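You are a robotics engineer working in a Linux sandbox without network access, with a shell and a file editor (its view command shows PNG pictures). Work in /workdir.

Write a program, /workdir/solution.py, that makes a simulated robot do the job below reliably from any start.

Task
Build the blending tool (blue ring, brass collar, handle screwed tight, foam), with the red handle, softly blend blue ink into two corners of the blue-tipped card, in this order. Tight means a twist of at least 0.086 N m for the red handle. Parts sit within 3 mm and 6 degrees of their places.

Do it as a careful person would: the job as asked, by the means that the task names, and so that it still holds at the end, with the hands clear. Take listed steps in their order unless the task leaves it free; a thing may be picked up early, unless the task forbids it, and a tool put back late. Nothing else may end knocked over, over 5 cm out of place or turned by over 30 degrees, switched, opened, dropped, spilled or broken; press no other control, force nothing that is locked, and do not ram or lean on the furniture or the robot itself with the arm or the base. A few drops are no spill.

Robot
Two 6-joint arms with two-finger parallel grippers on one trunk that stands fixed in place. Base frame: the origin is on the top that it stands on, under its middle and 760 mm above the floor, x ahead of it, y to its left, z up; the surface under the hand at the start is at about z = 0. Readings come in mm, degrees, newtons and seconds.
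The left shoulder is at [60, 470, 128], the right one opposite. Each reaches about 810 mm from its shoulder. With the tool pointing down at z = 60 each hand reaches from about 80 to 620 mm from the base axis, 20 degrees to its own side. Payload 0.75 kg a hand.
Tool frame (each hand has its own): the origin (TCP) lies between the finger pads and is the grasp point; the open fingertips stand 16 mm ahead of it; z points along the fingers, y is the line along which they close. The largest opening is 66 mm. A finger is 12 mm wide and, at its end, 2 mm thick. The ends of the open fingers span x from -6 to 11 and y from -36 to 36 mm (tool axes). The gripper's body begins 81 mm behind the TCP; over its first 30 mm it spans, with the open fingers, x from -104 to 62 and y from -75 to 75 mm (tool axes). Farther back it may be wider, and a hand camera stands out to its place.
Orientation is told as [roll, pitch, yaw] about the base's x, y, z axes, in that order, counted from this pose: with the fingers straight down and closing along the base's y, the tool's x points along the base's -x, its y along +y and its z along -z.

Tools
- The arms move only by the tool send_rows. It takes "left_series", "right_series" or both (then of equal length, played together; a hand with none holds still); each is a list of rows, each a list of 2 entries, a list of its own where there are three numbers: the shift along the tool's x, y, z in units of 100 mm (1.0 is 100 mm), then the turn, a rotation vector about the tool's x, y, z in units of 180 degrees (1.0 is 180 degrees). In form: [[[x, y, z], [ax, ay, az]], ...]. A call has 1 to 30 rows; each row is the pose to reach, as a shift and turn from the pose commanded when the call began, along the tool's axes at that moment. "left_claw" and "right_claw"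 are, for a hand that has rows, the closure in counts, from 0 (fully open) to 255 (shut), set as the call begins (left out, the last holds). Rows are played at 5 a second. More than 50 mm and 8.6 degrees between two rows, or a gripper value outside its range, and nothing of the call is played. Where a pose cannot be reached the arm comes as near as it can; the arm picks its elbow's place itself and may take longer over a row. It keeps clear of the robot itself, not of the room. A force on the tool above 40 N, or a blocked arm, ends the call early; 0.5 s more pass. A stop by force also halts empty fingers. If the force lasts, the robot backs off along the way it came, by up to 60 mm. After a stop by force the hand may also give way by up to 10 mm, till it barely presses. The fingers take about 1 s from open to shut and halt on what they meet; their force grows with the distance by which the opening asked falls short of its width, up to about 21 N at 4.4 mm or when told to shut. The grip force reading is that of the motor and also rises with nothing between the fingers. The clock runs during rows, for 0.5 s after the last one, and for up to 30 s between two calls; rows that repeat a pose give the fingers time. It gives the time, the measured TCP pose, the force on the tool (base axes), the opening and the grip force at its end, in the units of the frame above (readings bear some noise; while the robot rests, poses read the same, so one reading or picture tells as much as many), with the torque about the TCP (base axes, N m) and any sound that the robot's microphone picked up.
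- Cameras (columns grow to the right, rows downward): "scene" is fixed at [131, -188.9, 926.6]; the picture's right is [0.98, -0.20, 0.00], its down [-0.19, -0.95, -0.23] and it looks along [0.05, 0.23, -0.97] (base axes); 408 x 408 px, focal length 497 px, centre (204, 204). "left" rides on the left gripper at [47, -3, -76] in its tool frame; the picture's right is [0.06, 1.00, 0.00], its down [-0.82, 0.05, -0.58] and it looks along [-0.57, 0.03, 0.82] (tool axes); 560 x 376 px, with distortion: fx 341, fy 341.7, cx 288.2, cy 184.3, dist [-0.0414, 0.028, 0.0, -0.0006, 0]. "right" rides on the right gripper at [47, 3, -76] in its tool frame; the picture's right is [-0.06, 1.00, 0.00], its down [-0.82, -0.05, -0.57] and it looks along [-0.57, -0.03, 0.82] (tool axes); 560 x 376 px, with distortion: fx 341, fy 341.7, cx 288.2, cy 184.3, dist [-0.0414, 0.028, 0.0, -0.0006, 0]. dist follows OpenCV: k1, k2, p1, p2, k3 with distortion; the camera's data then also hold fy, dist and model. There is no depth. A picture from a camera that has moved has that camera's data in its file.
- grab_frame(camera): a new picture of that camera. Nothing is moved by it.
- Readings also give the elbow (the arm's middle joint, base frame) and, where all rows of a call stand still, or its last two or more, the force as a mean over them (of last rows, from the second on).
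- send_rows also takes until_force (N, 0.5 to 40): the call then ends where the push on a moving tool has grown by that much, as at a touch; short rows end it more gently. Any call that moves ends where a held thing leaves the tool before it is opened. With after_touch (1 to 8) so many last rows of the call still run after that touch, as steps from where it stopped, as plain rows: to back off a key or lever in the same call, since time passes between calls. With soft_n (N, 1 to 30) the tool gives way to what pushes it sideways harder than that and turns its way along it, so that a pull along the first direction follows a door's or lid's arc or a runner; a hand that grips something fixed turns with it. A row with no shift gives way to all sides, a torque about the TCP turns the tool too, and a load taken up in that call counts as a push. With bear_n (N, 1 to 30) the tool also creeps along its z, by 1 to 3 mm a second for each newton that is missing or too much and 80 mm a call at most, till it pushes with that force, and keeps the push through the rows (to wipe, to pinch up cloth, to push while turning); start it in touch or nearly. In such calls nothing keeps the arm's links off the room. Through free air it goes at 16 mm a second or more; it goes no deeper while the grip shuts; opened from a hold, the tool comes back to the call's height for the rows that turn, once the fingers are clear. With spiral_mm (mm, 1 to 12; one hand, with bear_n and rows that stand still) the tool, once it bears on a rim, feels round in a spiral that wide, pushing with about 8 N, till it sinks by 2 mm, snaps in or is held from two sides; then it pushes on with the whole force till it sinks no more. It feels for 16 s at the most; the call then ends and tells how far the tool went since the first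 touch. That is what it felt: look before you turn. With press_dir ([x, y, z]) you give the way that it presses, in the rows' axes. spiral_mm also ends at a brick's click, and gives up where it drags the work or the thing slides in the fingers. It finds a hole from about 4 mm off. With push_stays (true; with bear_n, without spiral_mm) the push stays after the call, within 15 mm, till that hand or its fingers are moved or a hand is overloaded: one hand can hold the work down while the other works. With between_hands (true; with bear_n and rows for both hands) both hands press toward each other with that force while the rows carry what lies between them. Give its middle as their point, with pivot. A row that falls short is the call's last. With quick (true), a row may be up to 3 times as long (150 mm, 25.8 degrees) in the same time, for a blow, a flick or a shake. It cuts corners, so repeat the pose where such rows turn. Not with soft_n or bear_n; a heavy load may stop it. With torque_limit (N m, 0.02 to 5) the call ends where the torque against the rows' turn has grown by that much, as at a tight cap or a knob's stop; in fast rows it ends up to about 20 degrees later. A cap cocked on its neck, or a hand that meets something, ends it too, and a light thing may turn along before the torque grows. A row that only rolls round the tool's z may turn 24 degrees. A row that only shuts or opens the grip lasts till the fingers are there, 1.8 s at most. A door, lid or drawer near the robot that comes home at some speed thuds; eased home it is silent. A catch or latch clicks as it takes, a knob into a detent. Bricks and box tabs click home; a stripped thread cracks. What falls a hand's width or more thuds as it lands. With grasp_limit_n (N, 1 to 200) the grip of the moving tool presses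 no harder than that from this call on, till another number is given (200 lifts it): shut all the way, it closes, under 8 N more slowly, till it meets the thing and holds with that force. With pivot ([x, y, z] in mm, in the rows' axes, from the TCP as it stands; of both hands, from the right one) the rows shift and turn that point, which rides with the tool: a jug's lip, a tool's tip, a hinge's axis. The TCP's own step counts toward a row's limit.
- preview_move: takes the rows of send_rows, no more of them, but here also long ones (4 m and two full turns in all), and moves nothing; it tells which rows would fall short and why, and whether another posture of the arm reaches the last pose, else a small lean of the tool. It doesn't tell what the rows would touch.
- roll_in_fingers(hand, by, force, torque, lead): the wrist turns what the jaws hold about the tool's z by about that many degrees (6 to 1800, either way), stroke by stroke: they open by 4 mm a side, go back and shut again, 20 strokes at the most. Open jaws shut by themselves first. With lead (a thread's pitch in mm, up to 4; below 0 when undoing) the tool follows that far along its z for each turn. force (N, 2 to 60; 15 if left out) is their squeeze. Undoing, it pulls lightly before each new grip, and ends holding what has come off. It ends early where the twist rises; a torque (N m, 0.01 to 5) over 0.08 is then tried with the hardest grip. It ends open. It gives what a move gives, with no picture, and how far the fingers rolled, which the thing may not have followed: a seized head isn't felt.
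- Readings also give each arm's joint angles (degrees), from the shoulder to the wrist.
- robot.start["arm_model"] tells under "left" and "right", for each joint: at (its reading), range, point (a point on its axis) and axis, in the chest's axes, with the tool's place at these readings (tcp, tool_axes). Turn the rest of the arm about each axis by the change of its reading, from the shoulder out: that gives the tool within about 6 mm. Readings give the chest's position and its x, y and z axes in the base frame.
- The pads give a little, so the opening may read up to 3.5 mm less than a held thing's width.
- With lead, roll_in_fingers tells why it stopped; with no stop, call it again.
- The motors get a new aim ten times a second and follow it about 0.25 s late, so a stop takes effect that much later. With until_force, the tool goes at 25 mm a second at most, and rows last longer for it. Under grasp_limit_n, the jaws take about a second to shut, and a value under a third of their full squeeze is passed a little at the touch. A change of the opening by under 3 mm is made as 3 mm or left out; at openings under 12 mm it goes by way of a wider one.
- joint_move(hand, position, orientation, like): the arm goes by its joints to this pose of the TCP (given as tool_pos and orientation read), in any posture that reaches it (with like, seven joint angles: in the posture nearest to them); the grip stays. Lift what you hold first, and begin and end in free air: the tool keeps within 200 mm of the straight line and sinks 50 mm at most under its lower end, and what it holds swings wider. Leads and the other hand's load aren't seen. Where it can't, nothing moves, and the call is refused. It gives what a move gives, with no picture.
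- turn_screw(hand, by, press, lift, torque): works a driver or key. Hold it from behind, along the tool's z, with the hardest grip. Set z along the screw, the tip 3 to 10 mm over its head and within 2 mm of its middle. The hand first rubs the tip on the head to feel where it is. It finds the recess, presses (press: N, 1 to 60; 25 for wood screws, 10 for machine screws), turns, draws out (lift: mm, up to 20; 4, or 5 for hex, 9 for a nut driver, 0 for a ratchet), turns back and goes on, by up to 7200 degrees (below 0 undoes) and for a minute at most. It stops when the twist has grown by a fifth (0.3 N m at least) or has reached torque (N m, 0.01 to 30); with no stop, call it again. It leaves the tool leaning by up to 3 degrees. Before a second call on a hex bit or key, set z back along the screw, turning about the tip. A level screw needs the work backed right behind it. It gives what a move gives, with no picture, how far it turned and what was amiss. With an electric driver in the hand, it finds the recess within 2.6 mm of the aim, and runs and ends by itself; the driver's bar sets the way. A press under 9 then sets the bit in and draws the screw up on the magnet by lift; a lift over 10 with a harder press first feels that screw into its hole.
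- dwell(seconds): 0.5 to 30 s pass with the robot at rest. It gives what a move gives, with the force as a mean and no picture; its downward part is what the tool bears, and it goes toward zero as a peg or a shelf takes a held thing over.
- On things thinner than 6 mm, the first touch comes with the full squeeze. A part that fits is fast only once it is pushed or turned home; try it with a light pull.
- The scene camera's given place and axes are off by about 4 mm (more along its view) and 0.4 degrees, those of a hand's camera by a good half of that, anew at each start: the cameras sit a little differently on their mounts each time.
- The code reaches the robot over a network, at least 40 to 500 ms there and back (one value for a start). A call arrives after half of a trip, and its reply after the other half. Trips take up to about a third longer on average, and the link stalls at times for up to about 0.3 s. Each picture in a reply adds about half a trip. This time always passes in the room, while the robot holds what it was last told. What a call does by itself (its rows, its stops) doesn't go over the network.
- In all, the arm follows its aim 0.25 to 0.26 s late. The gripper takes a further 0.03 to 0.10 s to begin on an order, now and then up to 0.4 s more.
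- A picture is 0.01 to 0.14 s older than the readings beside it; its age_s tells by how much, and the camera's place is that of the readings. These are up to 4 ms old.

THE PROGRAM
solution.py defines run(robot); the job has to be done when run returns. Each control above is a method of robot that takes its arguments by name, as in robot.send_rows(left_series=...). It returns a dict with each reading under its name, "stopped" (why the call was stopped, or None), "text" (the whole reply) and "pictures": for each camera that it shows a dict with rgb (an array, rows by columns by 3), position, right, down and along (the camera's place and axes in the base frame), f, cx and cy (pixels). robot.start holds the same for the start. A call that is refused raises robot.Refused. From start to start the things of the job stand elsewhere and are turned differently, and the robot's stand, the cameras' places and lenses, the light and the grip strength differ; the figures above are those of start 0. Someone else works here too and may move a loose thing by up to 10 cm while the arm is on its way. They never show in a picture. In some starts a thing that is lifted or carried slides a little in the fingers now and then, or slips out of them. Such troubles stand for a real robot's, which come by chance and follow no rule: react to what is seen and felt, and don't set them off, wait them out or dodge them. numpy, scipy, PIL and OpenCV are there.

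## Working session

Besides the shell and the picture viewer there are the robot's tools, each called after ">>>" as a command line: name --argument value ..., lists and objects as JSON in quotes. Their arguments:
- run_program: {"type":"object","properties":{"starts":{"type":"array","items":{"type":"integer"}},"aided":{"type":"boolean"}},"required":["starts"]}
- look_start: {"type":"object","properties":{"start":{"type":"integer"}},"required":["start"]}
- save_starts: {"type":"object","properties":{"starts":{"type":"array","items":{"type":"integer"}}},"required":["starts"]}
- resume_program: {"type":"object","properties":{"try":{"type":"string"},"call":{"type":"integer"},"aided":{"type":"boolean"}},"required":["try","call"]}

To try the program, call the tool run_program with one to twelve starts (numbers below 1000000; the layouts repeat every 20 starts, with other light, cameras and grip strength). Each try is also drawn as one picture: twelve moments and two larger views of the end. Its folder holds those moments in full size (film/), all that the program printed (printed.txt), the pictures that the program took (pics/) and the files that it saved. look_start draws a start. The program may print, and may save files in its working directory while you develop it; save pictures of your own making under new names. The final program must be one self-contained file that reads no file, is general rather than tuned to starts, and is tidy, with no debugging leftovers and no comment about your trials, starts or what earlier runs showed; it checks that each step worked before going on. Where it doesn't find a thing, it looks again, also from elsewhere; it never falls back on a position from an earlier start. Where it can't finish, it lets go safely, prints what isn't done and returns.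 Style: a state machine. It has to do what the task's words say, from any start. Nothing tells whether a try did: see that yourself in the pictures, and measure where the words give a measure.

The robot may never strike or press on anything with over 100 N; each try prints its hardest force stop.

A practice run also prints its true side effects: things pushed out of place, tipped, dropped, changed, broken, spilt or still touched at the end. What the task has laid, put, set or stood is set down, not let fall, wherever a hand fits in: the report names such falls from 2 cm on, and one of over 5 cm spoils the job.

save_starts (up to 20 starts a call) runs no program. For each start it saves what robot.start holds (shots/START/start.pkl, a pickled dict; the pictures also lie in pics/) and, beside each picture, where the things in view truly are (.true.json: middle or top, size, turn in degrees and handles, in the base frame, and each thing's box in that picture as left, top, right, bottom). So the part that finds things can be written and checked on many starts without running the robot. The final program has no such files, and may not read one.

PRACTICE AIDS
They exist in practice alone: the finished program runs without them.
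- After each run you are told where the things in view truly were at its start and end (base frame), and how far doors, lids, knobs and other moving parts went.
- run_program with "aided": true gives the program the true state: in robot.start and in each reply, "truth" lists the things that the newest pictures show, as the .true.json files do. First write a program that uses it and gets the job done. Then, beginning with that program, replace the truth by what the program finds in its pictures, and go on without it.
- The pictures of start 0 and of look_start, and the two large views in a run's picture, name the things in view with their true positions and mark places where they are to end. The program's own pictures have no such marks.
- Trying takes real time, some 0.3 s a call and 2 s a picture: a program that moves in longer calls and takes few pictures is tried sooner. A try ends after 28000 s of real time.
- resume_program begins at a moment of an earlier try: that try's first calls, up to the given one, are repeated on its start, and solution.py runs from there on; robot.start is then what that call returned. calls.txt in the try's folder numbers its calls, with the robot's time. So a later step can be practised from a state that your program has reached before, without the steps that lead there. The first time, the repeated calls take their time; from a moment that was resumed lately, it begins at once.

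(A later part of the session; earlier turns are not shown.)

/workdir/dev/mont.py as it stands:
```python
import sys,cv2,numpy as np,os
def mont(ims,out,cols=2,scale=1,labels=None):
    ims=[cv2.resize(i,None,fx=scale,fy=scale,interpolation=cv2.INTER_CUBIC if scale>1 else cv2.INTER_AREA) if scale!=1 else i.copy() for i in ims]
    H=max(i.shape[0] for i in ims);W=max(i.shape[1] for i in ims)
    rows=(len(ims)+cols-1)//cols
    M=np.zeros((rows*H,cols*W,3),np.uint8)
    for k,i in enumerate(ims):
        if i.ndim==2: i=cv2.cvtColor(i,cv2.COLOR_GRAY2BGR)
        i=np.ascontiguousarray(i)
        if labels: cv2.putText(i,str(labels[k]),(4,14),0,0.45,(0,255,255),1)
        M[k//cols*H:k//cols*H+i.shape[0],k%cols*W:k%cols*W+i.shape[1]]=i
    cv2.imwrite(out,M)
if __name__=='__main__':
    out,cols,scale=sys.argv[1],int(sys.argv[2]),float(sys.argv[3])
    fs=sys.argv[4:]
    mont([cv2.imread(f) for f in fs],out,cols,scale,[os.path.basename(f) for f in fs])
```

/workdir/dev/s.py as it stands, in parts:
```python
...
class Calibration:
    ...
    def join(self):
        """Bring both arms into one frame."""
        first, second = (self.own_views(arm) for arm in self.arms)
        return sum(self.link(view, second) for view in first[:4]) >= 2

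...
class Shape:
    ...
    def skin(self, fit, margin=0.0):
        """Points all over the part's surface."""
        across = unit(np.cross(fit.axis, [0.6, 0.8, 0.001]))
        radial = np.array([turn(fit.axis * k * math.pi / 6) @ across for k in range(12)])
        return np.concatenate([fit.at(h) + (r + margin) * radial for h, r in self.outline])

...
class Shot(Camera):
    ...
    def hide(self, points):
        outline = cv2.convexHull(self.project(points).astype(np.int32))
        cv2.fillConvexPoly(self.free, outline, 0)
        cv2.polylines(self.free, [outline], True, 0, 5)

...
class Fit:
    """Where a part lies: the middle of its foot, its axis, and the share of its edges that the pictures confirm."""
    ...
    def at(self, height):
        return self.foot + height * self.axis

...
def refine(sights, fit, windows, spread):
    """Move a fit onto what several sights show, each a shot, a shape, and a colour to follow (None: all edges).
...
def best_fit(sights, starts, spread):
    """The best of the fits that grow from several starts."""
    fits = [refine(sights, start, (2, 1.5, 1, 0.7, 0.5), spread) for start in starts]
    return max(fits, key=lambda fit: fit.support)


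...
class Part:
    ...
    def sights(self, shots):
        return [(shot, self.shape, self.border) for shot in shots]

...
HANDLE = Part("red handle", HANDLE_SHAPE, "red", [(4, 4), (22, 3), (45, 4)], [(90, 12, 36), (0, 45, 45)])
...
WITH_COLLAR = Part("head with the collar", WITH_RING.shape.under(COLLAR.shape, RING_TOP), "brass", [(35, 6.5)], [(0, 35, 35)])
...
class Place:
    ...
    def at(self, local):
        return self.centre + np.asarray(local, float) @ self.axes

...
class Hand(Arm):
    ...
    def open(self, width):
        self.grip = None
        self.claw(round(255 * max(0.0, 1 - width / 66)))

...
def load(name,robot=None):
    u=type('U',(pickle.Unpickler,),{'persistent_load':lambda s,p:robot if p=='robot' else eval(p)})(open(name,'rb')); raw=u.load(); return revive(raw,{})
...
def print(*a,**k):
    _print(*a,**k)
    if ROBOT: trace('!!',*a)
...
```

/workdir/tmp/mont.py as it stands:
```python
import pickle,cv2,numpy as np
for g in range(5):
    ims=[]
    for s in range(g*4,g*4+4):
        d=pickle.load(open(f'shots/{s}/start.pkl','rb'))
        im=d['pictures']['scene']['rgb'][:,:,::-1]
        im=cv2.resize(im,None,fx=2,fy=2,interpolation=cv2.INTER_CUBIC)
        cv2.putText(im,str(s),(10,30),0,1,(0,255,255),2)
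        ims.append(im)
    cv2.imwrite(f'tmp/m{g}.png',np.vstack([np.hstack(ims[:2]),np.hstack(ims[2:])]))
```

>>> run_program --starts '[82,83,84,98,91,94]' --aided true

```text
start 82: the program ran to its end; ended at 1195 s after 663 calls; force stops 0; side effects: none; picture: runs/054_start82/film.png
truly, at the start (base frame, mm): wooden head middle [182.0, -94.0, 22.0], turned 87.0 degrees; blue ring middle [349.0, -103.0, 4.0], turned -170.0 degrees; brass collar middle [218.0, -158.0, 13.0], turned 41.0 degrees; fresh foam disc middle [282.0, -180.0, 12.0], turned -88.0 degrees; red handle middle [357.0, -198.0, 9.0], turned 33.0 degrees; white card with a blue corner middle [289.0, 127.0, 1.0], its own corners [[220.0, 181.0, 0.0], [219.0, 73.0, 0.0], [359.0, 72.0, 0.0], [359.0, 180.0, 0.0]], 100% lying open; heat tool switch middle [355.0, -436.0, 55.0], turned to -12.0 degrees (shut -12.0, open 12.0); craft heat tool middle [296.0, -435.0, 25.0], turned -90.0 degrees; rubber roller middle [334.0, -320.0, 16.0], turned to 1.8 degrees (shut 0.0, open 360.0); ink roller middle [267.0, -320.0, 7.0], turned -90.0 degrees; white gift tag blank middle [435.0, 480.0, 1.0], its own corners [[396.0, 511.0, 0.0], [390.0, 458.0, 0.0], [475.0, 449.0, 0.0], [480.0, 502.0, 0.0]], 100% lying open; kraft gift tag blank middle [432.0, 570.0, 1.0], its own corners [[387.0, 593.0, 0.0], [392.0, 539.0, 0.0], [477.0, 547.0, 0.0], [472.0, 600.0, 0.0]], 100% lying open; red ink pad lid middle [500.0, 355.0, 12.0], turned -79.0 degrees; blue ink pad lid middle [298.0, 352.0, 7.0], turned -70.0 degrees; red ink pad middle [500.0, 355.0, 8.0], turned -79.0 degrees; blending parts board middle [257.0, -206.0, 9.0], turned 92.0 degrees
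truly, at the end (base frame, mm): wooden head middle [303.0, -23.0, 28.0], turned -34.0 degrees; blue ring middle [302.0, -24.0, 29.0], turned 99.0 degrees; brass collar middle [302.0, -23.0, 37.0], turned -54.0 degrees; fresh foam disc middle [303.0, -23.0, 3.0], turned -92.0 degrees; red handle middle [303.0, -23.0, 69.0], turned -130.0 degrees; white card with a blue corner middle [286.0, 124.0, 1.0], its own corners [[220.0, 183.0, 0.0], [213.0, 75.0, 0.0], [352.0, 65.0, 0.0], [360.0, 173.0, 0.0]], 100% lying open; embosser lever middle [267.0, -640.0, 115.0], turned to -0.0 degrees (shut 0.0, open 33.0); heat tool switch middle [355.0, -436.0, 55.0], turned to -12.0 degrees (shut -12.0, open 12.0); craft heat tool middle [296.0, -435.0, 25.0], turned -90.0 degrees; embosser die middle [310.0, -640.0, 23.0], slid to -0.0 (shut 0.0, open 8.0); blue ink pad lid middle [298.0, 352.0, 7.0], turned -70.0 degrees; seal embosser middle [287.0, -640.0, 43.0], turned -90.0 degrees; rubber roller middle [334.0, -320.0, 16.0], turned to 1.8 degrees (shut 0.0, open 360.0); ink roller middle [267.0, -320.0, 7.0], turned -90.0 degrees; blue ink pad middle [205.0, 318.0, 8.0], turned -64.0 degrees; craft heat tool cord middle [521.0, -497.0, 8.0]
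truly, parts that move: heat tool switch turns from -12 (shut) to 12 (open) degrees: -12 at the start, -12 to -12 on the way, -12 at the end; rubber roller turns from 0 (shut) to 360 (open) degrees: 1.8 at the start, 1.8 to 1.8 on the way, 1.8 at the end; embosser lever turns from 0 (shut) to 33 (open) degrees: -0 at the start, -0 to -0 on the way, -0 at the end; embosser die slides from 0 (shut) to 8 (open) mm: -0 at the start, -0 to -0 on the way, -0 at the end
Trouble with standing the handle up: the red handle is no longer where it was
The handle is tight: its twist rose by 0.15 N m.
A corner is blended, to a tint of 0.40.
A corner is blended, to a tint of 0.37.
The job is done.

start 83: the program ran to its end; ended at 1429 s after 801 calls; force stops 0; side effects: none; picture: runs/054_start83/film.png
truly, at the start (base frame, mm): wooden head middle [349.0, -111.0, 22.0], turned -103.0 degrees; blue ring middle [306.0, -41.0, 4.0], turned 34.0 degrees; brass collar middle [227.0, -126.0, 13.0], turned -38.0 degrees; fresh foam disc middle [206.0, -47.0, 12.0], turned -88.0 degrees; red handle middle [167.0, -198.0, 9.0], turned -141.0 degrees; white card with a blue corner middle [289.0, 177.0, 1.0], its own corners [[220.0, 231.0, 0.0], [219.0, 123.0, 0.0], [359.0, 122.0, 0.0], [359.0, 230.0, 0.0]], 100% lying open; white gift tag blank middle [435.0, 530.0, 1.0], its own corners [[396.0, 561.0, 0.0], [390.0, 508.0, 0.0], [474.0, 499.0, 0.0], [480.0, 552.0, 0.0]], 100% lying open; red ink pad lid middle [500.0, 405.0, 12.0], turned -79.0 degrees; red ink pad middle [500.0, 405.0, 8.0], turned -79.0 degrees; blue ink pad lid middle [279.0, 404.0, 7.0], turned -40.0 degrees; kraft gift tag blank middle [432.0, 620.0, 1.0], its own corners [[387.0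, 643.0, 0.0], [392.0, 589.0, 0.0], [477.0, 597.0, 0.0], [472.0, 651.0, 0.0]], 100% lying open; spare blending tool middle [585.0, 500.0, 36.0], turned -90.0 degrees; blending tool for red ink middle [595.0, 410.0, 42.0], turned -90.0 degrees; yellow ink pad lid middle [504.0, 282.0, 12.0], turned -97.0 degrees; red foam pad middle [595.0, 410.0, 3.0], turned -90.0 degrees; yellow ink pad middle [504.0, 282.0, 8.0], turned -97.0 degrees
truly, at the end (base frame, mm): wooden head middle [285.0, 3.0, 28.0], turned -57.0 degrees; blue ring middle [285.0, 3.0, 29.0], turned 58.0 degrees; brass collar middle [285.0, 2.0, 37.0], turned 36.0 degrees; fresh foam disc middle [285.0, 3.0, 3.0], turned -86.0 degrees; red handle middle [285.0, 3.0, 69.0], turned -8.0 degrees; white card with a blue corner middle [280.0, 173.0, 1.0], its own corners [[210.0, 226.0, 0.0], [210.0, 119.0, 0.0], [350.0, 119.0, 0.0], [350.0, 227.0, 0.0]], 100% lying open; embosser lever middle [268.0, -590.0, 115.0], turned to -0.0 degrees (shut 0.0, open 33.0); heat tool switch middle [355.0, -386.0, 55.0], turned to -12.0 degrees (shut -12.0, open 12.0); craft heat tool middle [296.0, -385.0, 25.0], turned -90.0 degrees; embosser die middle [310.0, -590.0, 23.0], slid to -0.0 (shut 0.0, open 8.0); seal embosser middle [287.0, -590.0, 43.0], turned -90.0 degrees; blue ink pad lid middle [279.0, 404.0, 7.0], turned -40.0 degrees; blue ink pad middle [215.0, 327.0, 8.0], turned -35.0 degrees; rubber roller middle [335.0, -270.0, 16.0], turned to 1.8 degrees (shut 0.0, open 360.0); red ink pad lid middle [500.0, 405.0, 12.0], turned -79.0 degrees; ink roller middle [267.0, -270.0, 7.0], turned -90.0 degrees
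truly, parts that move: heat tool switch turns from -12 (shut) to 12 (open) degrees: -12 at the start, -12 to -12 on the way, -12 at the end; rubber roller turns from 0 (shut) to 360 (open) degrees: 1.8 at the start, 1.8 to 1.8 on the way, 1.8 at the end; embosser lever turns from 0 (shut) to 33 (open) degrees: -0 at the start, -0 to -0 on the way, -0 at the end; embosser die slides from 0 (shut) to 8 (open) mm: -0 at the start, -0 to -0 on the way, -0 at the end
Trouble with screwing the handle on: the fingers came to rest short of the red handle
Trouble with screwing the handle on: the fingers came to rest short of the red handle
The handle is tight: its twist rose by 0.15 N m.
A corner is blended, to a tint of 0.38.
A corner is blended, to a tint of 0.41.
The job is done.

start 84: the program ran to its end; ended at 1392 s after 770 calls; force stops 0; side effects: none; picture: runs/054_start84/film.png
truly, at the start (base frame, mm): wooden head middle [300.0, -142.0, 22.0], turned -148.0 degrees; blue ring middle [216.0, -159.0, 4.0], turned 146.0 degrees; brass collar middle [356.0, -286.0, 4.0], turned 115.0 degrees; fresh foam disc middle [287.0, -238.0, 12.0], turned -91.0 degrees; red handle middle [184.0, -278.0, 9.0], turned -176.0 degrees; white card with a blue corner middle [289.0, 77.0, 1.0], its own corners [[220.0, 131.0, 0.0], [219.0, 23.0, 0.0], [359.0, 22.0, 0.0], [359.0, 130.0, 0.0]], 100% lying open; white gift tag blank middle [435.0, 430.0, 1.0], its own corners [[396.0, 461.0, 0.0], [390.0, 408.0, 0.0], [475.0, 399.0, 0.0], [480.0, 452.0, 0.0]], 100% lying open; kraft gift tag blank middle [432.0, 520.0, 1.0], its own corners [[387.0, 543.0, 0.0], [392.0, 489.0, 0.0], [477.0, 497.0, 0.0], [472.0, 550.0, 0.0]], 100% lying open; scrap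 card with trial dabs middle [458.0, 630.0, 1.0], its own corners [[381.0, 674.0, 0.0], [396.0, 567.0, 0.0], [535.0, 586.0, 0.0], [520.0, 693.0, 0.0]], 100% lying open; spare blending tool middle [585.0, 400.0, 36.0], turned -90.0 degrees; red ink pad lid middle [500.0, 305.0, 12.0], turned -79.0 degrees; heat tool switch middle [355.0, -486.0, 55.0], turned to -12.0 degrees (shut -12.0, open 12.0); red ink pad middle [500.0, 305.0, 8.0], turned -79.0 degrees; rubber roller middle [334.0, -370.0, 16.0], turned to 1.8 degrees (shut 0.0, open 360.0); craft heat tool middle [296.0, -485.0, 25.0], turned -90.0 degrees; ink roller middle [267.0, -370.0, 7.0], turned -90.0 degrees
truly, at the end (base frame, mm): wooden head middle [222.0, -35.0, 28.0], turned 144.0 degrees; blue ring middle [222.0, -35.0, 29.0], turned 77.0 degrees; brass collar middle [222.0, -35.0, 37.0], turned 74.0 degrees; fresh foam disc middle [222.0, -34.0, 3.0], turned -62.0 degrees; red handle middle [222.0, -34.0, 69.0], turned -18.0 degrees; white card with a blue corner middle [303.0, 81.0, 1.0], its own corners [[228.0, 128.0, 0.0], [239.0, 21.0, 0.0], [378.0, 34.0, 0.0], [367.0, 142.0, 0.0]], 100% lying open; heat tool switch middle [355.0, -486.0, 55.0], turned to -12.0 degrees (shut -12.0, open 12.0); craft heat tool middle [296.0, -485.0, 25.0], turned -90.0 degrees; embosser lever middle [267.0, -690.0, 115.0], turned to -0.0 degrees (shut 0.0, open 33.0); rubber roller middle [334.0, -370.0, 16.0], turned to 1.8 degrees (shut 0.0, open 360.0); ink roller middle [267.0, -370.0, 7.0], turned -90.0 degrees; embosser die middle [310.0, -690.0, 23.0], slid to -0.0 (shut 0.0, open 8.0); seal embosser middle [287.0, -690.0, 43.0], turned -90.0 degrees; flower stamp middle [505.0, -370.0, 12.0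], turned -80.0 degrees; blending parts board middle [260.0, -264.0, 9.0], turned 89.0 degrees; craft heat tool cord middle [521.0, -547.0, 8.0]
truly, parts that move: heat tool switch turns from -12 (shut) to 12 (open) degrees: -12 at the start, -12 to -12 on the way, -12 at the end; rubber roller turns from 0 (shut) to 360 (open) degrees: 1.8 at the start, 1.8 to 1.8 on the way, 1.8 at the end; embosser lever turns from 0 (shut) to 33 (open) degrees: -0 at the start, -0 to -0 on the way, -0 at the end; embosser die slides from 0 (shut) to 8 (open) mm: -0 at the start, -0 to -0 on the way, -0 at the end
Trouble with standing the handle up: the head with the collar is not to be found
The handle is tight: its twist rose by 0.19 N m.
Trouble with passing the tool to the left hand: the tool has slid in the fingers
A corner is blended, to a tint of 0.42.
A corner is blended, to a tint of 0.41.
The job is done.

start 98: the program ran to its end; ended at 1239 s after 652 calls; force stops 0; side effects: none; picture: runs/054_start98/film.png
truly, at the start (base frame, mm): wooden head middle [348.0, -161.0, 22.0], turned 70.0 degrees; blue ring middle [272.0, -164.0, 13.0], turned 176.0 degrees; brass collar middle [267.0, -214.0, 4.0], turned 86.0 degrees; fresh foam disc middle [262.0, -93.0, 12.0], turned -85.0 degrees; red handle middle [178.0, -138.0, 14.0], turned 175.0 degrees; white card with a blue corner middle [289.0, 177.0, 1.0], its own corners [[220.0, 231.0, 0.0], [219.0, 123.0, 0.0], [359.0, 122.0, 0.0], [359.0, 230.0, 0.0]], 100% lying open; white gift tag blank middle [435.0, 530.0, 1.0], its own corners [[396.0, 561.0, 0.0], [390.0, 508.0, 0.0], [475.0, 499.0, 0.0], [480.0, 552.0, 0.0]], 100% lying open; blue ink pad lid middle [399.0, 359.0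, 7.0], turned -96.0 degrees; red ink pad lid middle [500.0, 405.0, 12.0], turned -79.0 degrees; red ink pad middle [500.0, 405.0, 8.0], turned -79.0 degrees; blue ink pad middle [300.0, 369.0, 8.0], turned -91.0 degrees; blank white card middle [275.0, 525.0, 1.0], its own corners [[203.0, 575.0, 0.0], [208.0, 467.0, 0.0], [348.0, 475.0, 0.0], [342.0, 583.0, 0.0]], 100% lying open; kraft gift tag blank middle [432.0, 620.0, 1.0], its own corners [[387.0, 643.0, 0.0], [392.0, 589.0, 0.0], [477.0, 597.0, 0.0], [472.0, 650.0, 0.0]], 100% lying open; spare blending tool middle [585.0, 500.0, 36.0], turned -90.0 degrees; blending tool for red ink middle [595.0, 410.0, 42.0], turned -90.0 degrees; heat tool switch middle [355.0, -386.0, 55.0], turned to -12.0 degrees (shut -12.0, open 12.0)
truly, at the end (base frame, mm): wooden head middle [285.0, 6.0, 28.0], turned -51.0 degrees; blue ring middle [285.0, 6.0, 29.0], turned 103.0 degrees; brass collar middle [285.0, 6.0, 37.0], turned -15.0 degrees; fresh foam disc middle [285.0, 7.0, 3.0], turned -116.0 degrees; red handle middle [285.0, 6.0, 69.0], turned -127.0 degrees; white card with a blue corner middle [295.0, 181.0, 1.0], its own corners [[225.0, 234.0, 0.0], [226.0, 126.0, 0.0], [366.0, 127.0, 0.0], [365.0, 235.0, 0.0]], 100% lying open; embosser lever middle [267.0, -590.0, 115.0], turned to -0.0 degrees (shut 0.0, open 33.0); heat tool switch middle [355.0, -386.0, 55.0], turned to -12.0 degrees (shut -12.0, open 12.0); craft heat tool middle [296.0, -385.0, 25.0], turned -90.0 degrees; embosser die middle [310.0, -590.0, 23.0], slid to -0.0 (shut 0.0, open 8.0); blank white card middle [275.0, 525.0, 1.0], its own corners [[203.0, 575.0, 0.0], [208.0, 467.0, 0.0], [348.0, 475.0, 0.0], [342.0, 583.0, 0.0]], 100%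 lying open; seal embosser middle [287.0, -590.0, 43.0], turned -90.0 degrees; blue ink pad middle [301.0, 369.0, 8.0], turned -91.0 degrees; white gift tag blank middle [435.0, 530.0, 1.0], its own corners [[396.0, 561.0, 0.0], [390.0, 508.0, 0.0], [475.0, 499.0, 0.0], [480.0, 552.0, 0.0]], 100% lying open; blue ink pad lid middle [399.0, 359.0, 7.0], turned -96.0 degrees; rubber roller middle [335.0, -270.0, 16.0], turned to 1.8 degrees (shut 0.0, open 360.0)
truly, parts that move: heat tool switch turns from -12 (shut) to 12 (open) degrees: -12 at the start, -12 to -12 on the way, -12 at the end; embosser lever turns from 0 (shut) to 33 (open) degrees: -0 at the start, -0 to -0 on the way, -0 at the end; rubber roller turns from 0 (shut) to 360 (open) degrees: 1.8 at the start, 1.8 to 1.8 on the way, 1.8 at the end; embosser die slides from 0 (shut) to 8 (open) mm: -0 at the start, -0 to -0 on the way, -0 at the end
The handle is tight: its twist rose by 0.18 N m.
A corner is blended, to a tint of 0.43.
A corner is blended, to a tint of 0.41.
The job is done.

start 91: the program ran to its end; ended at 1126 s after 655 calls; force stops 0; side effects: none; picture: runs/054_start91/film.png
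truly, at the start (base frame, mm): wooden head middle [367.0, -35.0, 22.0], turned -168.0 degrees; blue ring middle [195.0, -126.0, 10.0], turned -139.0 degrees; brass collar middle [267.0, -160.0, 9.0], turned 155.0 degrees; fresh foam disc middle [282.0, -72.0, 12.0], turned -90.0 degrees; red handle middle [281.0, 11.0, 9.0], turned 125.0 degrees; white card with a blue corner middle [289.0, 227.0, 1.0], its own corners [[220.0, 281.0, 0.0], [219.0, 173.0, 0.0], [359.0, 172.0, 0.0], [359.0, 280.0, 0.0]], 100% lying open; blue foam pad middle [342.0, 149.0, 19.0], turned -84.0 degrees; blending tool for blue ink middle [303.0, 144.0, 13.0], turned -84.0 degrees; black ink pad lid middle [504.0, 85.0, 12.0], turned -106.0 degrees; black ink pad middle [504.0, 85.0, 8.0], turned -106.0 degrees; teal ink pad lid middle [500.0, 210.0, 12.0], turned -87.0 degrees; blending parts board middle [256.0, -98.0, 9.0], turned 90.0 degrees; teal ink pad middle [500.0, 210.0, 8.0], turned -87.0 degrees; ink roller middle [267.0, -220.0, 7.0], turned -90.0 degrees; rubber roller middle [335.0, -220.0, 16.0], turned to 1.8 degrees (shut 0.0, open 360.0); rubber stamp middle [505.0, -50.0, 12.0], turned -76.0 degrees
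truly, at the end (base frame, mm): wooden head middle [284.0, 22.0, 28.0], turned -75.0 degrees; blue ring middle [283.0, 22.0, 29.0], turned -35.0 degrees; brass collar middle [283.0, 22.0, 37.0], turned 154.0 degrees; fresh foam disc middle [284.0, 22.0, 3.0], turned -110.0 degrees; red handle middle [284.0, 22.0, 69.0], turned 52.0 degrees; white card with a blue corner middle [295.0, 234.0, 1.0], its own corners [[225.0, 287.0, 0.0], [225.0, 179.0, 0.0], [365.0, 180.0, 0.0], [365.0, 288.0, 0.0]], 100% lying open; embosser lever middle [267.0, -540.0, 115.0], turned to -0.0 degrees (shut 0.0, open 33.0); embosser die middle [310.0, -540.0, 23.0], slid to -0.0 (shut 0.0, open 8.0); seal embosser middle [287.0, -540.0, 43.0], turned -90.0 degrees; heat tool switch middle [355.0, -336.0, 55.0], turned to -12.0 degrees (shut -12.0, open 12.0); craft heat tool middle [296.0, -335.0, 25.0], turned -90.0 degrees; blue ink pad middle [270.0, 358.0, 8.0], turned -56.0 degrees; sponge middle [530.0, -560.0, 16.0]; craft heat tool cord middle [521.0, -397.0, 8.0]; yellow ink pad lid middle [504.0, 332.0, 12.0], turned -97.0 degrees; rubber roller middle [335.0, -220.0, 16.0], turned to 1.8 degrees (shut 0.0, open 360.0)
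truly, parts that move: rubber roller turns from 0 (shut) to 360 (open) degrees: 1.8 at the start, 1.8 to 1.8 on the way, 1.8 at the end; heat tool switch turns from -12 (shut) to 12 (open) degrees: -12 at the start, -12 to -12 on the way, -12 at the end; tool stand turntable turns from 0 (shut) to 360 (open) degrees: -0 at the start, -0 to -0 on the way, -0 at the end; embosser lever turns from 0 (shut) to 33 (open) degrees: -0 at the start, -0 to -0 on the way, -0 at the end; embosser die slides from 0 (shut) to 8 (open) mm: -0 at the start, -0 to -0 on the way, -0 at the end
The handle is tight: its twist rose by 0.18 N m.
A corner is blended, to a tint of 0.41.
A corner is blended, to a tint of 0.43.
The job is done.

start 94: the program ran to its end; ended at 1216 s after 653 calls; force stops 0; side effects: none; picture: runs/054_start94/film.png
truly, at the start (base frame, mm): wooden head middle [353.0, -184.0, 22.0], turned 120.0 degrees; blue ring middle [197.0, -152.0, 4.0], turned -162.0 degrees; brass collar middle [288.0, -151.0, 4.0], turned 136.0 degrees; fresh foam disc middle [278.0, -224.0, 12.0], turned -90.0 degrees; red handle middle [367.0, -296.0, 9.0], turned -113.0 degrees; white card with a blue corner middle [289.0, 77.0, 1.0], its own corners [[220.0, 131.0, 0.0], [219.0, 23.0, 0.0], [359.0, 22.0, 0.0], [359.0, 130.0, 0.0]], 100% lying open; blending tool for blue ink middle [303.0, -6.0, 13.0], turned -84.0 degrees; blue foam pad middle [342.0, -1.0, 19.0], turned -84.0 degrees; heat tool switch middle [355.0, -486.0, 55.0], turned to -12.0 degrees (shut -12.0, open 12.0); rubber roller middle [334.0, -370.0, 16.0], turned to 1.8 degrees (shut 0.0, open 360.0); craft heat tool middle [296.0, -485.0, 25.0], turned -90.0 degrees;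 ink roller middle [267.0, -370.0, 7.0], turned -90.0 degrees; teal ink pad lid middle [500.0, 60.0, 12.0], turned -87.0 degrees; black ink pad lid middle [504.0, -65.0, 12.0], turned -106.0 degrees; blending parts board middle [252.0, -250.0, 9.0], turned 90.0 degrees; flower stamp middle [505.0, -370.0, 12.0], turned -80.0 degrees
truly, at the end (base frame, mm): wooden head middle [221.0, -39.0, 28.0], turned 33.0 degrees; blue ring middle [221.0, -40.0, 29.0], turned 143.0 degrees; brass collar middle [221.0, -39.0, 37.0], turned -150.0 degrees; fresh foam disc middle [221.0, -39.0, 3.0], turned -61.0 degrees; red handle middle [221.0, -39.0, 69.0], turned -56.0 degrees; white card with a blue corner middle [286.0, 74.0, 1.0], its own corners [[217.0, 130.0, 0.0], [215.0, 22.0, 0.0], [355.0, 19.0, 0.0], [357.0, 127.0, 0.0]], 100% lying open; heat tool switch middle [355.0, -486.0, 55.0], turned to -12.0 degrees (shut -12.0, open 12.0); craft heat tool middle [296.0, -485.0, 25.0], turned -90.0 degrees; embosser lever middle [267.0, -690.0, 115.0], turned to -0.0 degrees (shut 0.0, open 33.0); blank white card middle [275.0, 425.0, 1.0], its own corners [[203.0, 475.0, 0.0], [208.0, 367.0, 0.0], [348.0, 375.0, 0.0], [342.0, 483.0, 0.0]], 100% lying open; rubber roller middle [334.0, -370.0, 16.0], turned to 1.8 degrees (shut 0.0, open 360.0); cream card middle [270.0, 565.0, 1.0], its own corners [[202.0, 621.0, 0.0], [198.0, 513.0, 0.0], [338.0, 509.0, 0.0], [342.0, 616.0, 0.0]], 100% lying open; ink roller middle [267.0, -370.0, 7.0], turned -90.0 degrees; kraft gift tag blank middle [432.0, 520.0, 1.0], its own corners [[387.0, 543.0, 0.0], [392.0, 489.0, 0.0], [477.0, 497.0, 0.0], [472.0, 550.0, 0.0]], 100% lying open; white gift tag blank middle [435.0, 430.0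, 1.0], its own corners [[396.0, 461.0, 0.0], [390.0, 408.0, 0.0], [475.0, 399.0, 0.0], [480.0, 452.0, 0.0]], 100% lying open; embosser die middle [310.0, -690.0, 23.0], slid to -0.0 (shut 0.0, open 8.0)
truly, parts that move: heat tool switch turns from -12 (shut) to 12 (open) degrees: -12 at the start, -12 to -12 on the way, -12 at the end; rubber roller turns from 0 (shut) to 360 (open) degrees: 1.8 at the start, 1.8 to 1.8 on the way, 1.8 at the end; embosser lever turns from 0 (shut) to 33 (open) degrees: -0 at the start, -0 to -0 on the way, -0 at the end; embosser die slides from 0 (shut) to 8 (open) mm: -0 at the start, -0 to -0 on the way, -0 at the end
The handle is tight: its twist rose by 0.19 N m.
A corner is blended, to a tint of 0.39.
A corner is blended, to a tint of 0.39.
The job is done.
```

```bash
cd /workdir; f(){ grep -v '^rub\|^homing' runs/054_start$1/trace.txt | sed -E 's/ring\[.*ndle/ndle/' | grep -B$2 -A$3 'Trouble' | cut -c1-190; }; echo 82; f 82 5 4; echo 83; f 83 7 4; echo 84; f 84 14 5
```

```text
82
examine [184.   -85.63  21.5 ] [('head with the ring', ([184.14, -87.64,  -0.  ]), 0, 0.19), ('head with the collar', ([184.47, -87.79,   0.  ]), 0, 0.71), ('tool', ([184.43, -87.82,  -0.  ]
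== STAND call 151 t267 p37 head[186,-91,22]t0y87 ndle[357,-198,9]t89y33 disc[278,-176,12]t180y-88
examine [ 355.61 -193.56    8.99] [('red handle', ([ 341.64, -169.54,    8.71]), 89, 0.66)] #11
grasp red handle right (([ 366.92, -213.07,   15.86]), ([-0.25,  0.43, -0.87]), 34)
last look red handle [-0.9  -0.68  0.  ] 0.00 #12
!! Trouble with standing the handle up: the red handle is no longer where it was
== INSPECT call 162 t290 p40 head[186,-91,22]t0y87 ndle[391,-262,9]t89y31 disc[278,-176,12]t180y-88
examine [184.47 -87.79  21.5 ] [('head with the ring', ([184.28, -87.76,   0.  ]), 0, 0.19), ('head with the collar', ([184.46, -87.82,   0.  ]), 0, 0.71), ('tool', ([184.4 , -87.87,   0.  ]
== STAND call 167 t299 p42 head[186,-91,22]t0y87 ndle[391,-262,9]t89y31 disc[278,-176,12]t180y-88
examine [ 355.7  -193.75    8.99] [('red handle', ([ 402.14, -277.73,    8.71]), 89, 0.4)] #14
83
stud [-0.36 -0.02 -0.  ] 0.71 #18
over [ 0.33  0.19 -1.59]
height 37.74 [-0.29  0.85  0.01]
== SCREW call 207 t364 p47 head[351,-109,22]t1y-103 ndle[350,-109,66]t1y-52 disc[206,-47,12]t180y-88
turned 0.89 [ 344.43 -109.37   36.76] 16.60
last look red handle [-0.17 -0.18 -0.  ] 0.74 #19
at [0.28 0.46 4.33]
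!! Trouble with screwing the handle on: the fingers came to rest short of the red handle
== INSPECT call 223 t390 p48 head[349,-108,22]t0y-123 ndle[349,-108,66]t0y-11 disc[206,-47,12]t180y-88
examine [ 344.43 -109.37   45.5 ] [('head with the collar', ([ 344.24, -109.19,    0.  ]), 0, 0.17), ('tool', ([ 344.02, -109.21,    0.01]), 0, 0.71)] #20
== SCREW call 228 t398 p50 head[349,-108,22]t0y-123 ndle[349,-108,66]t0y-11 disc[206,-47,12]t180y-88
grasp tool right (([ 344.01, -108.21,   54.01]), ([ 0.,  0., -1.]), 34)
last look tool [0.04 0.02 0.02] 0.69 #21
at [-0.56 -0.08 -0.71]
width 16.10
turned 1.43 [ 345.2  -106.63   -0.38] 16.10
last look red handle [-0.48  1.05 -0.01] 0.71 #22
at [0.24 1.25 6.94]
!! Trouble with screwing the handle on: the fingers came to rest short of the red handle
== INSPECT call 253 t440 p52 head[349,-104,22]t0y-132 ndle[349,-104,65]t0y151 disc[206,-47,12]t180y-88
examine [ 345.2  -106.63   45.5 ] [('head with the collar', ([ 344.84, -105.59,    0.  ]), 0, 0.17), ('tool', ([ 344.54, -105.63,    0.  ]), 0, 0.75)] #23
== SCREW call 258 t448 p54 head[349,-104,22]t0y-132 ndle[349,-104,65]t0y151 disc[206,-47,12]t180y-88
grasp tool right (([ 344.53, -104.63,   54.  ]), ([ 0.,  0., -1.]), 34)
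84
grip red handle [ 1.08  0.07 19.93] [ 0.  0. -1.] (([ 2.08,  0.13, 20.47]), ([ 0.,  0., -1.]), 0.61) (([ 1.14,  0.06, 22.57]), ([ 0.,  0., -1.]), 0.73) (([ 1.18,  0.1 , 22.66]), ([-0.,  0., 
stud [-0.02 -0.07 -0.  ] 0.30 #22
grip red handle [ 1.18  0.1  22.66] [-0.  0. -1.] (([ 1.28,  0.08, 22.66]), ([-0.,  0., -1.]), 0.68) (([ 1.32,  0.08, 22.61]), ([-0.,  0., -1.]), 0.67) (([ 1.22,  0.03, 22.52]), ([ 0.,  0., 
grip red handle [ 1.28  0.08 22.66] [-0.  0. -1.] (([ 1.04,  0.05, 22.77]), ([-0.,  0., -1.]), 0.72) (([ 0.94,  0.03, 23.  ]), ([-0.,  0., -1.]), 0.72) (([ 0.91, -0.03, 23.12]), ([-0.01,  0.
examine [ 297.39 -146.52   21.5 ] [('head with the collar', ([ 296.67, -141.85,   -0.  ]), 0, 0.01)] #25
grip red handle [ 1.04  0.05 22.77] [-0.  0. -1.] (([ 0.71,  0.08, 23.14]), ([-0.,  0., -1.]), 0.55) (([ 0.63,  0.08, 23.25]), ([-0.,  0., -1.]), 0.55) (([ 2.18,  0.26, 27.32]), ([-0.1 , -0.
grip red handle [ 2.18  0.26 27.32] [-0.1  -0.01 -0.99] (([ 2.32,  0.23, 26.92]), ([-0.1 , -0.01, -0.99]), 0.57) (([ 3.  ,  0.24, 24.91]), ([-0.1 , -0.01, -0.99]), 0.61) (([ 3.2 ,  0.41, 24.
grip red handle [ 3.2   0.41 24.04] [-0.07 -0.01 -1.  ] (([ 3.16,  0.64, 23.9 ]), ([-0.07, -0.01, -1.  ]), 0.55) (([ 3.25,  0.66, 23.75]), ([-0.07, -0.01, -1.  ]), 0.55) (([ 0.78,  0.11, 23.
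grip red handle [ 0.78  0.11 23.31] [-0.01  0.   -1.  ] (([ 0.75,  0.06, 23.37]), ([-0.01,  0.  , -1.  ]), 0.75) (([ 0.92,  0.07, 23.15]), ([-0.01,  0.  , -1.  ]), 0.74) (([ 0.94, -0.07, 22.
grip red handle [ 0.75  0.06 23.37] [-0.01  0.   -1.  ] (([ 0.71,  0.1 , 23.56]), ([-0.01,  0.  , -1.  ]), 0.64) (([ 0.18,  0.03, 25.24]), ([-0.01,  0.  , -1.  ]), 0.65) (([ 0.76, -0.02, 23.
grip red handle [ 0.71  0.1  23.56] [-0.01  0.   -1.  ] (([ 0.43, -0.03, 23.74]), ([-0.01,  0.  , -1.  ]), 0.56) (([ 1.25,  0.09, 22.05]), ([-0.01,  0.  , -1.  ]), 0.58) (([ 3.83,  0.55, 21.
grip red handle [ 3.83  0.55 21.78] [-0.07 -0.01 -1.  ] (([ 3.81,  0.45, 21.72]), ([-0.07, -0.01, -1.  ]), 0.6) (([ 3.15,  0.3 , 23.56]), ([-0.07, -0.01, -1.  ]), 0.62) (([ 3.83,  0.37, 21.7
grip red handle [ 3.15  0.3  23.56] [-0.07 -0.01 -1.  ] (([ 0.98,  0.18, 23.63]), ([-0.07, -0.01, -1.  ]), 0.56) (([ 0.19,  0.11, 25.4 ]), ([-0.07, -0.01, -1.  ]), 0.6) (([ 1.04,  0.02, 22.6
grip red handle [ 1.04  0.02 22.62] [-0.01  0.01 -1.  ] (([ 0.77, -0.02, 22.87]), ([-0.01,  0.01, -1.  ]), 0.69) (([ 0.82, -0.01, 22.81]), ([-0.01,  0.01, -1.  ]), 0.68) (([ 0.76, -0.06, 22.
!! Trouble with standing the handle up: the head with the collar is not to be found
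put red handle -0.03 [ 379.49 -259.57   22.87] [-0.01 -0.   -1.  ] tilt 0.00
sunk [ 6.19  2.55 27.1 ]
== INSPECT call 267 t478 p61 head[392,-249,22]t0y142 ndle[392,-249,66]t0y6 disc[287,-238,12]t180y-91
examine [ 297.39 -146.52   21.5 ] [('head with the ring', ([ 295.57, -139.89,   -0.  ]), 0, 0.01), ('head with the collar', ([ 292.87, -142.09,    0.  ]), 0, 0.01), ('tool', ([ 360.27, -254.
examine [ 387.13 -256.69   45.5 ] [('head with the ring', ([ 386.53, -257.1 ,    0.  ]), 0, 0.18), ('head with the collar', ([ 386.55, -257.  ,    0.  ]), 0, 0.18), ('tool', ([ 386.56, -256.
--
grip tool [-0.4   0.   52.68] [ 0. -0. -1.] (([-0.38,  0.13, 52.77]), ([ 0.,  0., -1.]), 0.69) (([-0.57,  0.11, 53.28]), ([ 0.,  0., -1.]), 0.68) (([-0.9 ,  0.07, 52.98]), ([ 0.02,  0.  , -1
foam seen [ 0.05 -0.21 -0.  ] 0.88 #51
over foam [0.53 0.3  2.3 ]
foam touch [ 0.27 -0.14 -0.13]
put tool with the foam -0.13 [220.25 -40.46  58.58] [-0.01 -0.01 -1.  ] tilt 0.00
sunk [1.29 0.51 0.09]
== INSPECT call 492 t827 p88 head[223,-36,28]t0y154 ndle[224,-35,69]t0y-8 disc[223,-35,3]t180y-53
examine [221.33 -39.54  48.39] [('tool', ([220.95, -40.57,  -0.  ]), 0, 0.49), ('tool with the foam', ([221.37, -40.49,   0.  ]), 0, 0.75)] #52
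== HAND_OVER call 497 t835 p90 head[223,-36,28]t0y154 ndle[224,-35,69]t0y-8 disc[223,-35,3]t180y-53
grasp tool with the foam left (([221.37, -41.49,  59.6 ]), ([ 0.,  0., -1.]), 34)
last look tool with the foam [ 0.73  0.19 -0.01] 0.69 #53
at [ 0.15  0.27 -0.36]
width 16.30
grip tool with the foam [ 0.5  0.  59. ] [ 0.  0. -1.] (([ 2.19, -0.45, 59.19]), ([ 0., -0., -1.]), 0.42) (([-0.92,  0.12, 73.55]), ([ 0., -0., -1.]), 0.57) (([-1.03,  0.29, 74.39]), ([-0.01
!! Trouble with passing the tool to the left hand: the tool has slid in the fingers
put tool with the foam -0.00 [220.06 -38.57  74.38] [-0.   -0.01 -1.  ] tilt 0.00
sunk [ 0.01  0.56 22.03]
== INSPECT call 520 t880 p92 head[222,-33,28]t0y154 ndle[222,-33,69]t0y-8 disc[222,-33,3]t180y-52
examine [219.98 -39.24  70.32] [('tool', ([219.32, -38.37,  -0.  ]), 0, 0.48), ('tool with the foam', ([220.03, -38.32,  -0.  ]), 0, 0.74)] #55
== HAND_OVER call 526 t893 p94 head[222,-33,28]t0y154 ndle[222,-33,69]t0y-8 disc[222,-33,3]t180y-52
```

```bash
cd /workdir && grep -v '^rub' runs/054_start84/trace.txt | grep -B16 -m1 'stud .* 0.30' | cut -c1-130; python - <<'E'
import pickle,numpy as np
np.set_printoptions(precision=2,suppress=True,linewidth=200)
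def show(run,a,b):
    print(run)
    for m in pickle.load(open(f'runs/{run}/moves.pkl','rb')):
        if a<=m['n']<=b: print(m['n'],m['hand'][0],'/'.join(m['by'][:3]),m['pose'][0],'aim-q',np.degrees(m['aims'][-1]-m['q'])[:5],'lag1',np.degrees(m['lag'][:,1]),m['F'],m['w'])
show('054_start83',208,222); show('054_start84',502,519)
E
```

```text
put red handle -1.62 [ 143.64 -241.9    50.37] [-0.71  0.41 -0.58] tilt 0.00
sunk [ 0.23  1.4  -0.34]
examine [ 140.09 -238.3    27.71] [('red handle', ([ 140.98, -242.58,   -0.  ]), 0, 0.81)] #17
grasp red handle right (([ 140.48, -241.71,   19.  ]), ([ 0.,  0., -1.]), 34)
last look red handle [ 0.01 -0.41 -0.01] 0.87 #18
homing 0 0.38 0.44
at [-0.24 -0.05  0.44]
width 16.30
grip red handle [ 1.23  0.   19.33] [-0.01  0.   -1.  ] (([ 1.43,  0.15, 19.48]), ([-0.01,  0.  , -1.  ]), 0.77) (([ 1.08,  0.13, 
stud [-0.27 -0.24 -0.  ] 0.77 #20
homing 0 0.63 1.02
homing 1 0.82 0.88
homing 2 0.29 2.15
over [ 0.13 -0.04 -2.15]
height 40.16 [0.11 0.28 0.  ]
grip red handle [ 1.08  0.07 19.93] [ 0.  0. -1.] (([ 2.08,  0.13, 20.47]), ([ 0.,  0., -1.]), 0.61) (([ 1.14,  0.06, 22.57]), ([ 
stud [-0.02 -0.07 -0.  ] 0.30 #22
054_start83
208 r shift/screw/run [ 345.48 -111.     57.33] aim-q [ 0.13  0.33  0.3   0.4  -0.54] lag1 [-1.41 -0.12] [0.7, -0.7, 5.5] 16.6
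211 r relax/screw/run [ 343.89 -109.57   56.96] aim-q [ 0.06 -0.77  0.05  0.43 -0.4 ] lag1 [-1.41 -0.12] [-5.8, -6.8, -4.2] 16.6
212 r claw/open/screw [ 343.79 -109.08   57.27] aim-q [ 0.01 -0.81  0.18  0.43 -0.5 ] lag1 [-1.41 -0.12] [0.4, -0.8, -0.7] 32.4
216 r follow/hover/home_in [ 343.7  -110.07   63.59] aim-q [-0.07 -0.24 -0.11  0.54  0.04] lag1 [-1.41 -0.12] [3.9, 5.2, 2.8] 32.4
217 r lower/home_in/close_on [ 342.8  -109.53   63.53] aim-q [-0.05  0.16 -0.06  0.2  -0.19] lag1 [-1.44 -0.18] [-4.4, -6.3, -0.3] 32.4
218 r lower/home_in/close_on [ 343.29 -110.04   60.73] aim-q [-0.1   0.21  0.    0.38 -0.35] lag1 [-1.44 -0.18] [-5.8, -6.8, -0.1] 32.4
219 r lower/home_in/close_on [ 343.7  -109.64   60.61] aim-q [-0.07  0.67 -0.07  0.32 -0.19] lag1 [-1.44 -0.18] [0.0, 0.9, 4.0] 32.4
222 r claw/open/empty [ 343.9  -110.64   58.11] aim-q [-0.07  0.43 -0.19  0.56 -0.12] lag1 [-1.44 -0.18] [-2.7, -4.3, 1.5] 42.6
054_start84
503 l follow/hover/home_in [221.03 -41.74  66.32] aim-q [-0.08 -0.39  0.35  1.01 -0.47] lag1 [-1.43  0.03] [-1.9, 6.8, 1.4] 33.6
504 l lower/home_in/close_on [221.25 -42.04  64.02] aim-q [-0.07 -0.2   0.24  0.81 -0.29] lag1 [-1.54 -0.16] [-0.4, -1.8, 4.2] 33.6
505 l lower/home_in/close_on [222.25 -41.03  59.23] aim-q [-0.04 -0.35  0.24  0.93 -0.32] lag1 [-1.54 -0.16] [-1.6, 3.8, 1.4] 33.6
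506 l claw/shut/close_on [222.23 -41.01  58.99] aim-q [-0.13 -0.39  0.26  1.15 -0.34] lag1 [-1.54 -0.16] [-0.5, 4.5, 2.5] 16.3
507 l follow/move/lift [221.44 -41.46  73.4 ] aim-q [-0.1  -2.36  0.1   0.82 -0.23] lag1 [-1.54 -0.16] [-1.9, 4.2, -4.3] 14.4
511 l follow/move/lift [221.25 -40.68  93.53] aim-q [-0.12 -2.39 -0.83  0.88  0.4 ] lag1 [-1.54 -0.16] [-1.4, 0.1, -6.0] 14.4
512 l follow/travel/put_down [219.61 -38.21 118.54] aim-q [-0.48 -2.68 -0.42  1.21  0.05] lag1 [-1.54 -0.16] [0.5, -0.3, -5.3] 14.4
513 l follow/move/put_down [219.34 -37.12 103.48] aim-q [-0.43 -2.44 -0.28  1.16 -0.06] lag1 [-1.8 -0.3] [2.3, -10.9, -0.9] 14.4
514 l shift/lower/put_down [219.65 -37.32 102.09] aim-q [-0.4  -2.39 -0.05  1.13 -0.24] lag1 [-2.05 -0.45] [3.3, -16.9, 0.5] 14.4
515 l shift/lower/put_down [219.56 -37.32 100.11] aim-q [-0.4  -2.27 -0.08  1.1  -0.24] lag1 [-2.05 -0.45] [4.6, -16.1, 1.5] 14.4
516 l shift/lower/put_down [219.87 -37.62  97.92] aim-q [-0.39 -2.15 -0.14  1.13 -0.08] lag1 [-2.05 -0.45] [3.9, -13.7, 0.6] 14.4
517 l shift/lower/put_down [220.08 -38.01  96.41] aim-q [-0.4  -2.11  0.08  1.2  -0.21] lag1 [-2.05 -0.45] [4.3, -13.7, 2.3] 14.4
518 l relax/let_go/put_down [220.78 -37.71  96.68] aim-q [-0.2  -1.16 -0.36  0.99  0.06] lag1 [-2.05 -0.45] [-0.3, 1.4, -1.3] 14.4
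519 l claw/open/let_go [220.87 -38.11  97.98] aim-q [-0.2  -1.24  0.02  0.99 -0.25] lag1 [-2.05 -0.45] [-1.4, 2.1, -0.6] 32.3
```

```bash
cd /workdir && cat > tmp/t20.py <<'E'
import sys,glob; sys.path.insert(0,'/workdir/dev')
from s import *
for run in sorted(glob.glob('runs/05[134]_*')):
    L=load(run+'/log.pkl')
    for k,(line,f) in enumerate(L):
        if line.startswith('stud') and f[1] is WITH_COLLAR:
            shot=f[0]; held=L[k-1][1][2]
            shot.hide(HANDLE.shape.skin(held,1.0))
            fits=[refine(WITH_COLLAR.sights([shot]),Fit(held.at(-h),held.axis),(2,1.5,1,0.7,0.5),(1,2,0.01)) for h in (36,38,41)]
            b=best_fit(WITH_COLLAR.sights([shot]),[Fit(held.at(-h),held.axis) for h in (38,41)],(1,2,0.01))
            print(run[5:],k,line[-9:],[round(float(x.support),2) for x in fits],b.foot-held.foot)
E
python tmp/t20.py; python - <<'E'
import pickle,numpy as np
np.set_printoptions(precision=2,suppress=True,linewidth=200)
M=pickle.load(open('/workdir/runs/054_start84/moves.pkl','rb'))
for i,m in enumerate(M):
    if m['load']=='red handle' and m['by'][:2]==['lower','onto_stud']: print(m['n'],m['pose'][0],np.degrees(m['aims'][-1]-m['q'])[:5],np.degrees(m['lag'][:,1]),m['F'],m['w'])
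E
```

```text
051_start61 19  0.73 #19 [0.22, 0.23, 0.26] [ -0.3   -0.88 -41.23]
051_start68 20  0.79 #20 [0.26, 0.32, 0.36] [ -0.18  -0.61 -41.42]
053_start70 17  0.75 #17 [0.26, 0.23, 0.34] [ -0.13   0.23 -41.95]
053_start73 23  0.81 #23 [0.26, 0.29, 0.28] [ -0.69  -0.63 -39.79]
053_start73 25  0.80 #25 [0.23, 0.33, 0.34] [  0.03  -0.31 -41.77]
053_start75 17  0.78 #17 [0.28, 0.34, 0.29] [ -0.29   0.06 -38.85]
053_start77 19  0.78 #19 [0.29, 0.32, 0.32] [ -0.88  -0.06 -39.48]
054_start82 21  0.74 #21 [0.28, 0.27, 0.34] [  0.09  -0.41 -41.94]
054_start83 18  0.71 #18 [0.26, 0.29, 0.29] [ -1.07   0.08 -41.38]
054_start84 20  0.77 #20 [0.24, 0.28, 0.3] [ -0.86  -0.69 -41.48]
054_start84 22  0.30 #22 [0.81, 0.81, 0.82] [ -0.29  -0.22 -40.17]
054_start91 17  0.73 #17 [0.27, 0.25, 0.31] [  0.09  -0.51 -41.68]
054_start94 17  0.80 #17 [0.27, 0.31, 0.33] [ -0.95  -0.36 -42.02]
054_start98 17  0.79 #17 [0.22, 0.34, 0.35] [ -0.73  -0.14 -42.3 ]
217 [ 295.79 -147.44   62.64] [ 0.02  0.31 -0.12  0.51 -0.09] [-1.2  -0.23] [-3.5, -3.7, -1.1] 16.3
218 [ 295.67 -147.54   61.26] [ 0.06  0.36 -0.11  0.39 -0.16] [-1.2  -0.23] [-1.3, -2.0, 2.1] 16.3
219 [ 295.87 -147.13   60.75] [ 0.02  0.56 -0.13  0.39 -0.05] [-1.2  -0.23] [0.9, 1.7, 3.8] 16.3
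220 [ 295.92 -147.12   60.39] [-0.07  0.74 -0.1   0.55 -0.05] [-1.2  -0.23] [-3.1, -4.6, 5.2] 16.3
221 [ 296.5  -147.22   60.07] [-0.01  0.98 -0.13  0.58  0.1 ] [-1.2  -0.23] [-0.2, -0.7, 8.0] 16.3
```

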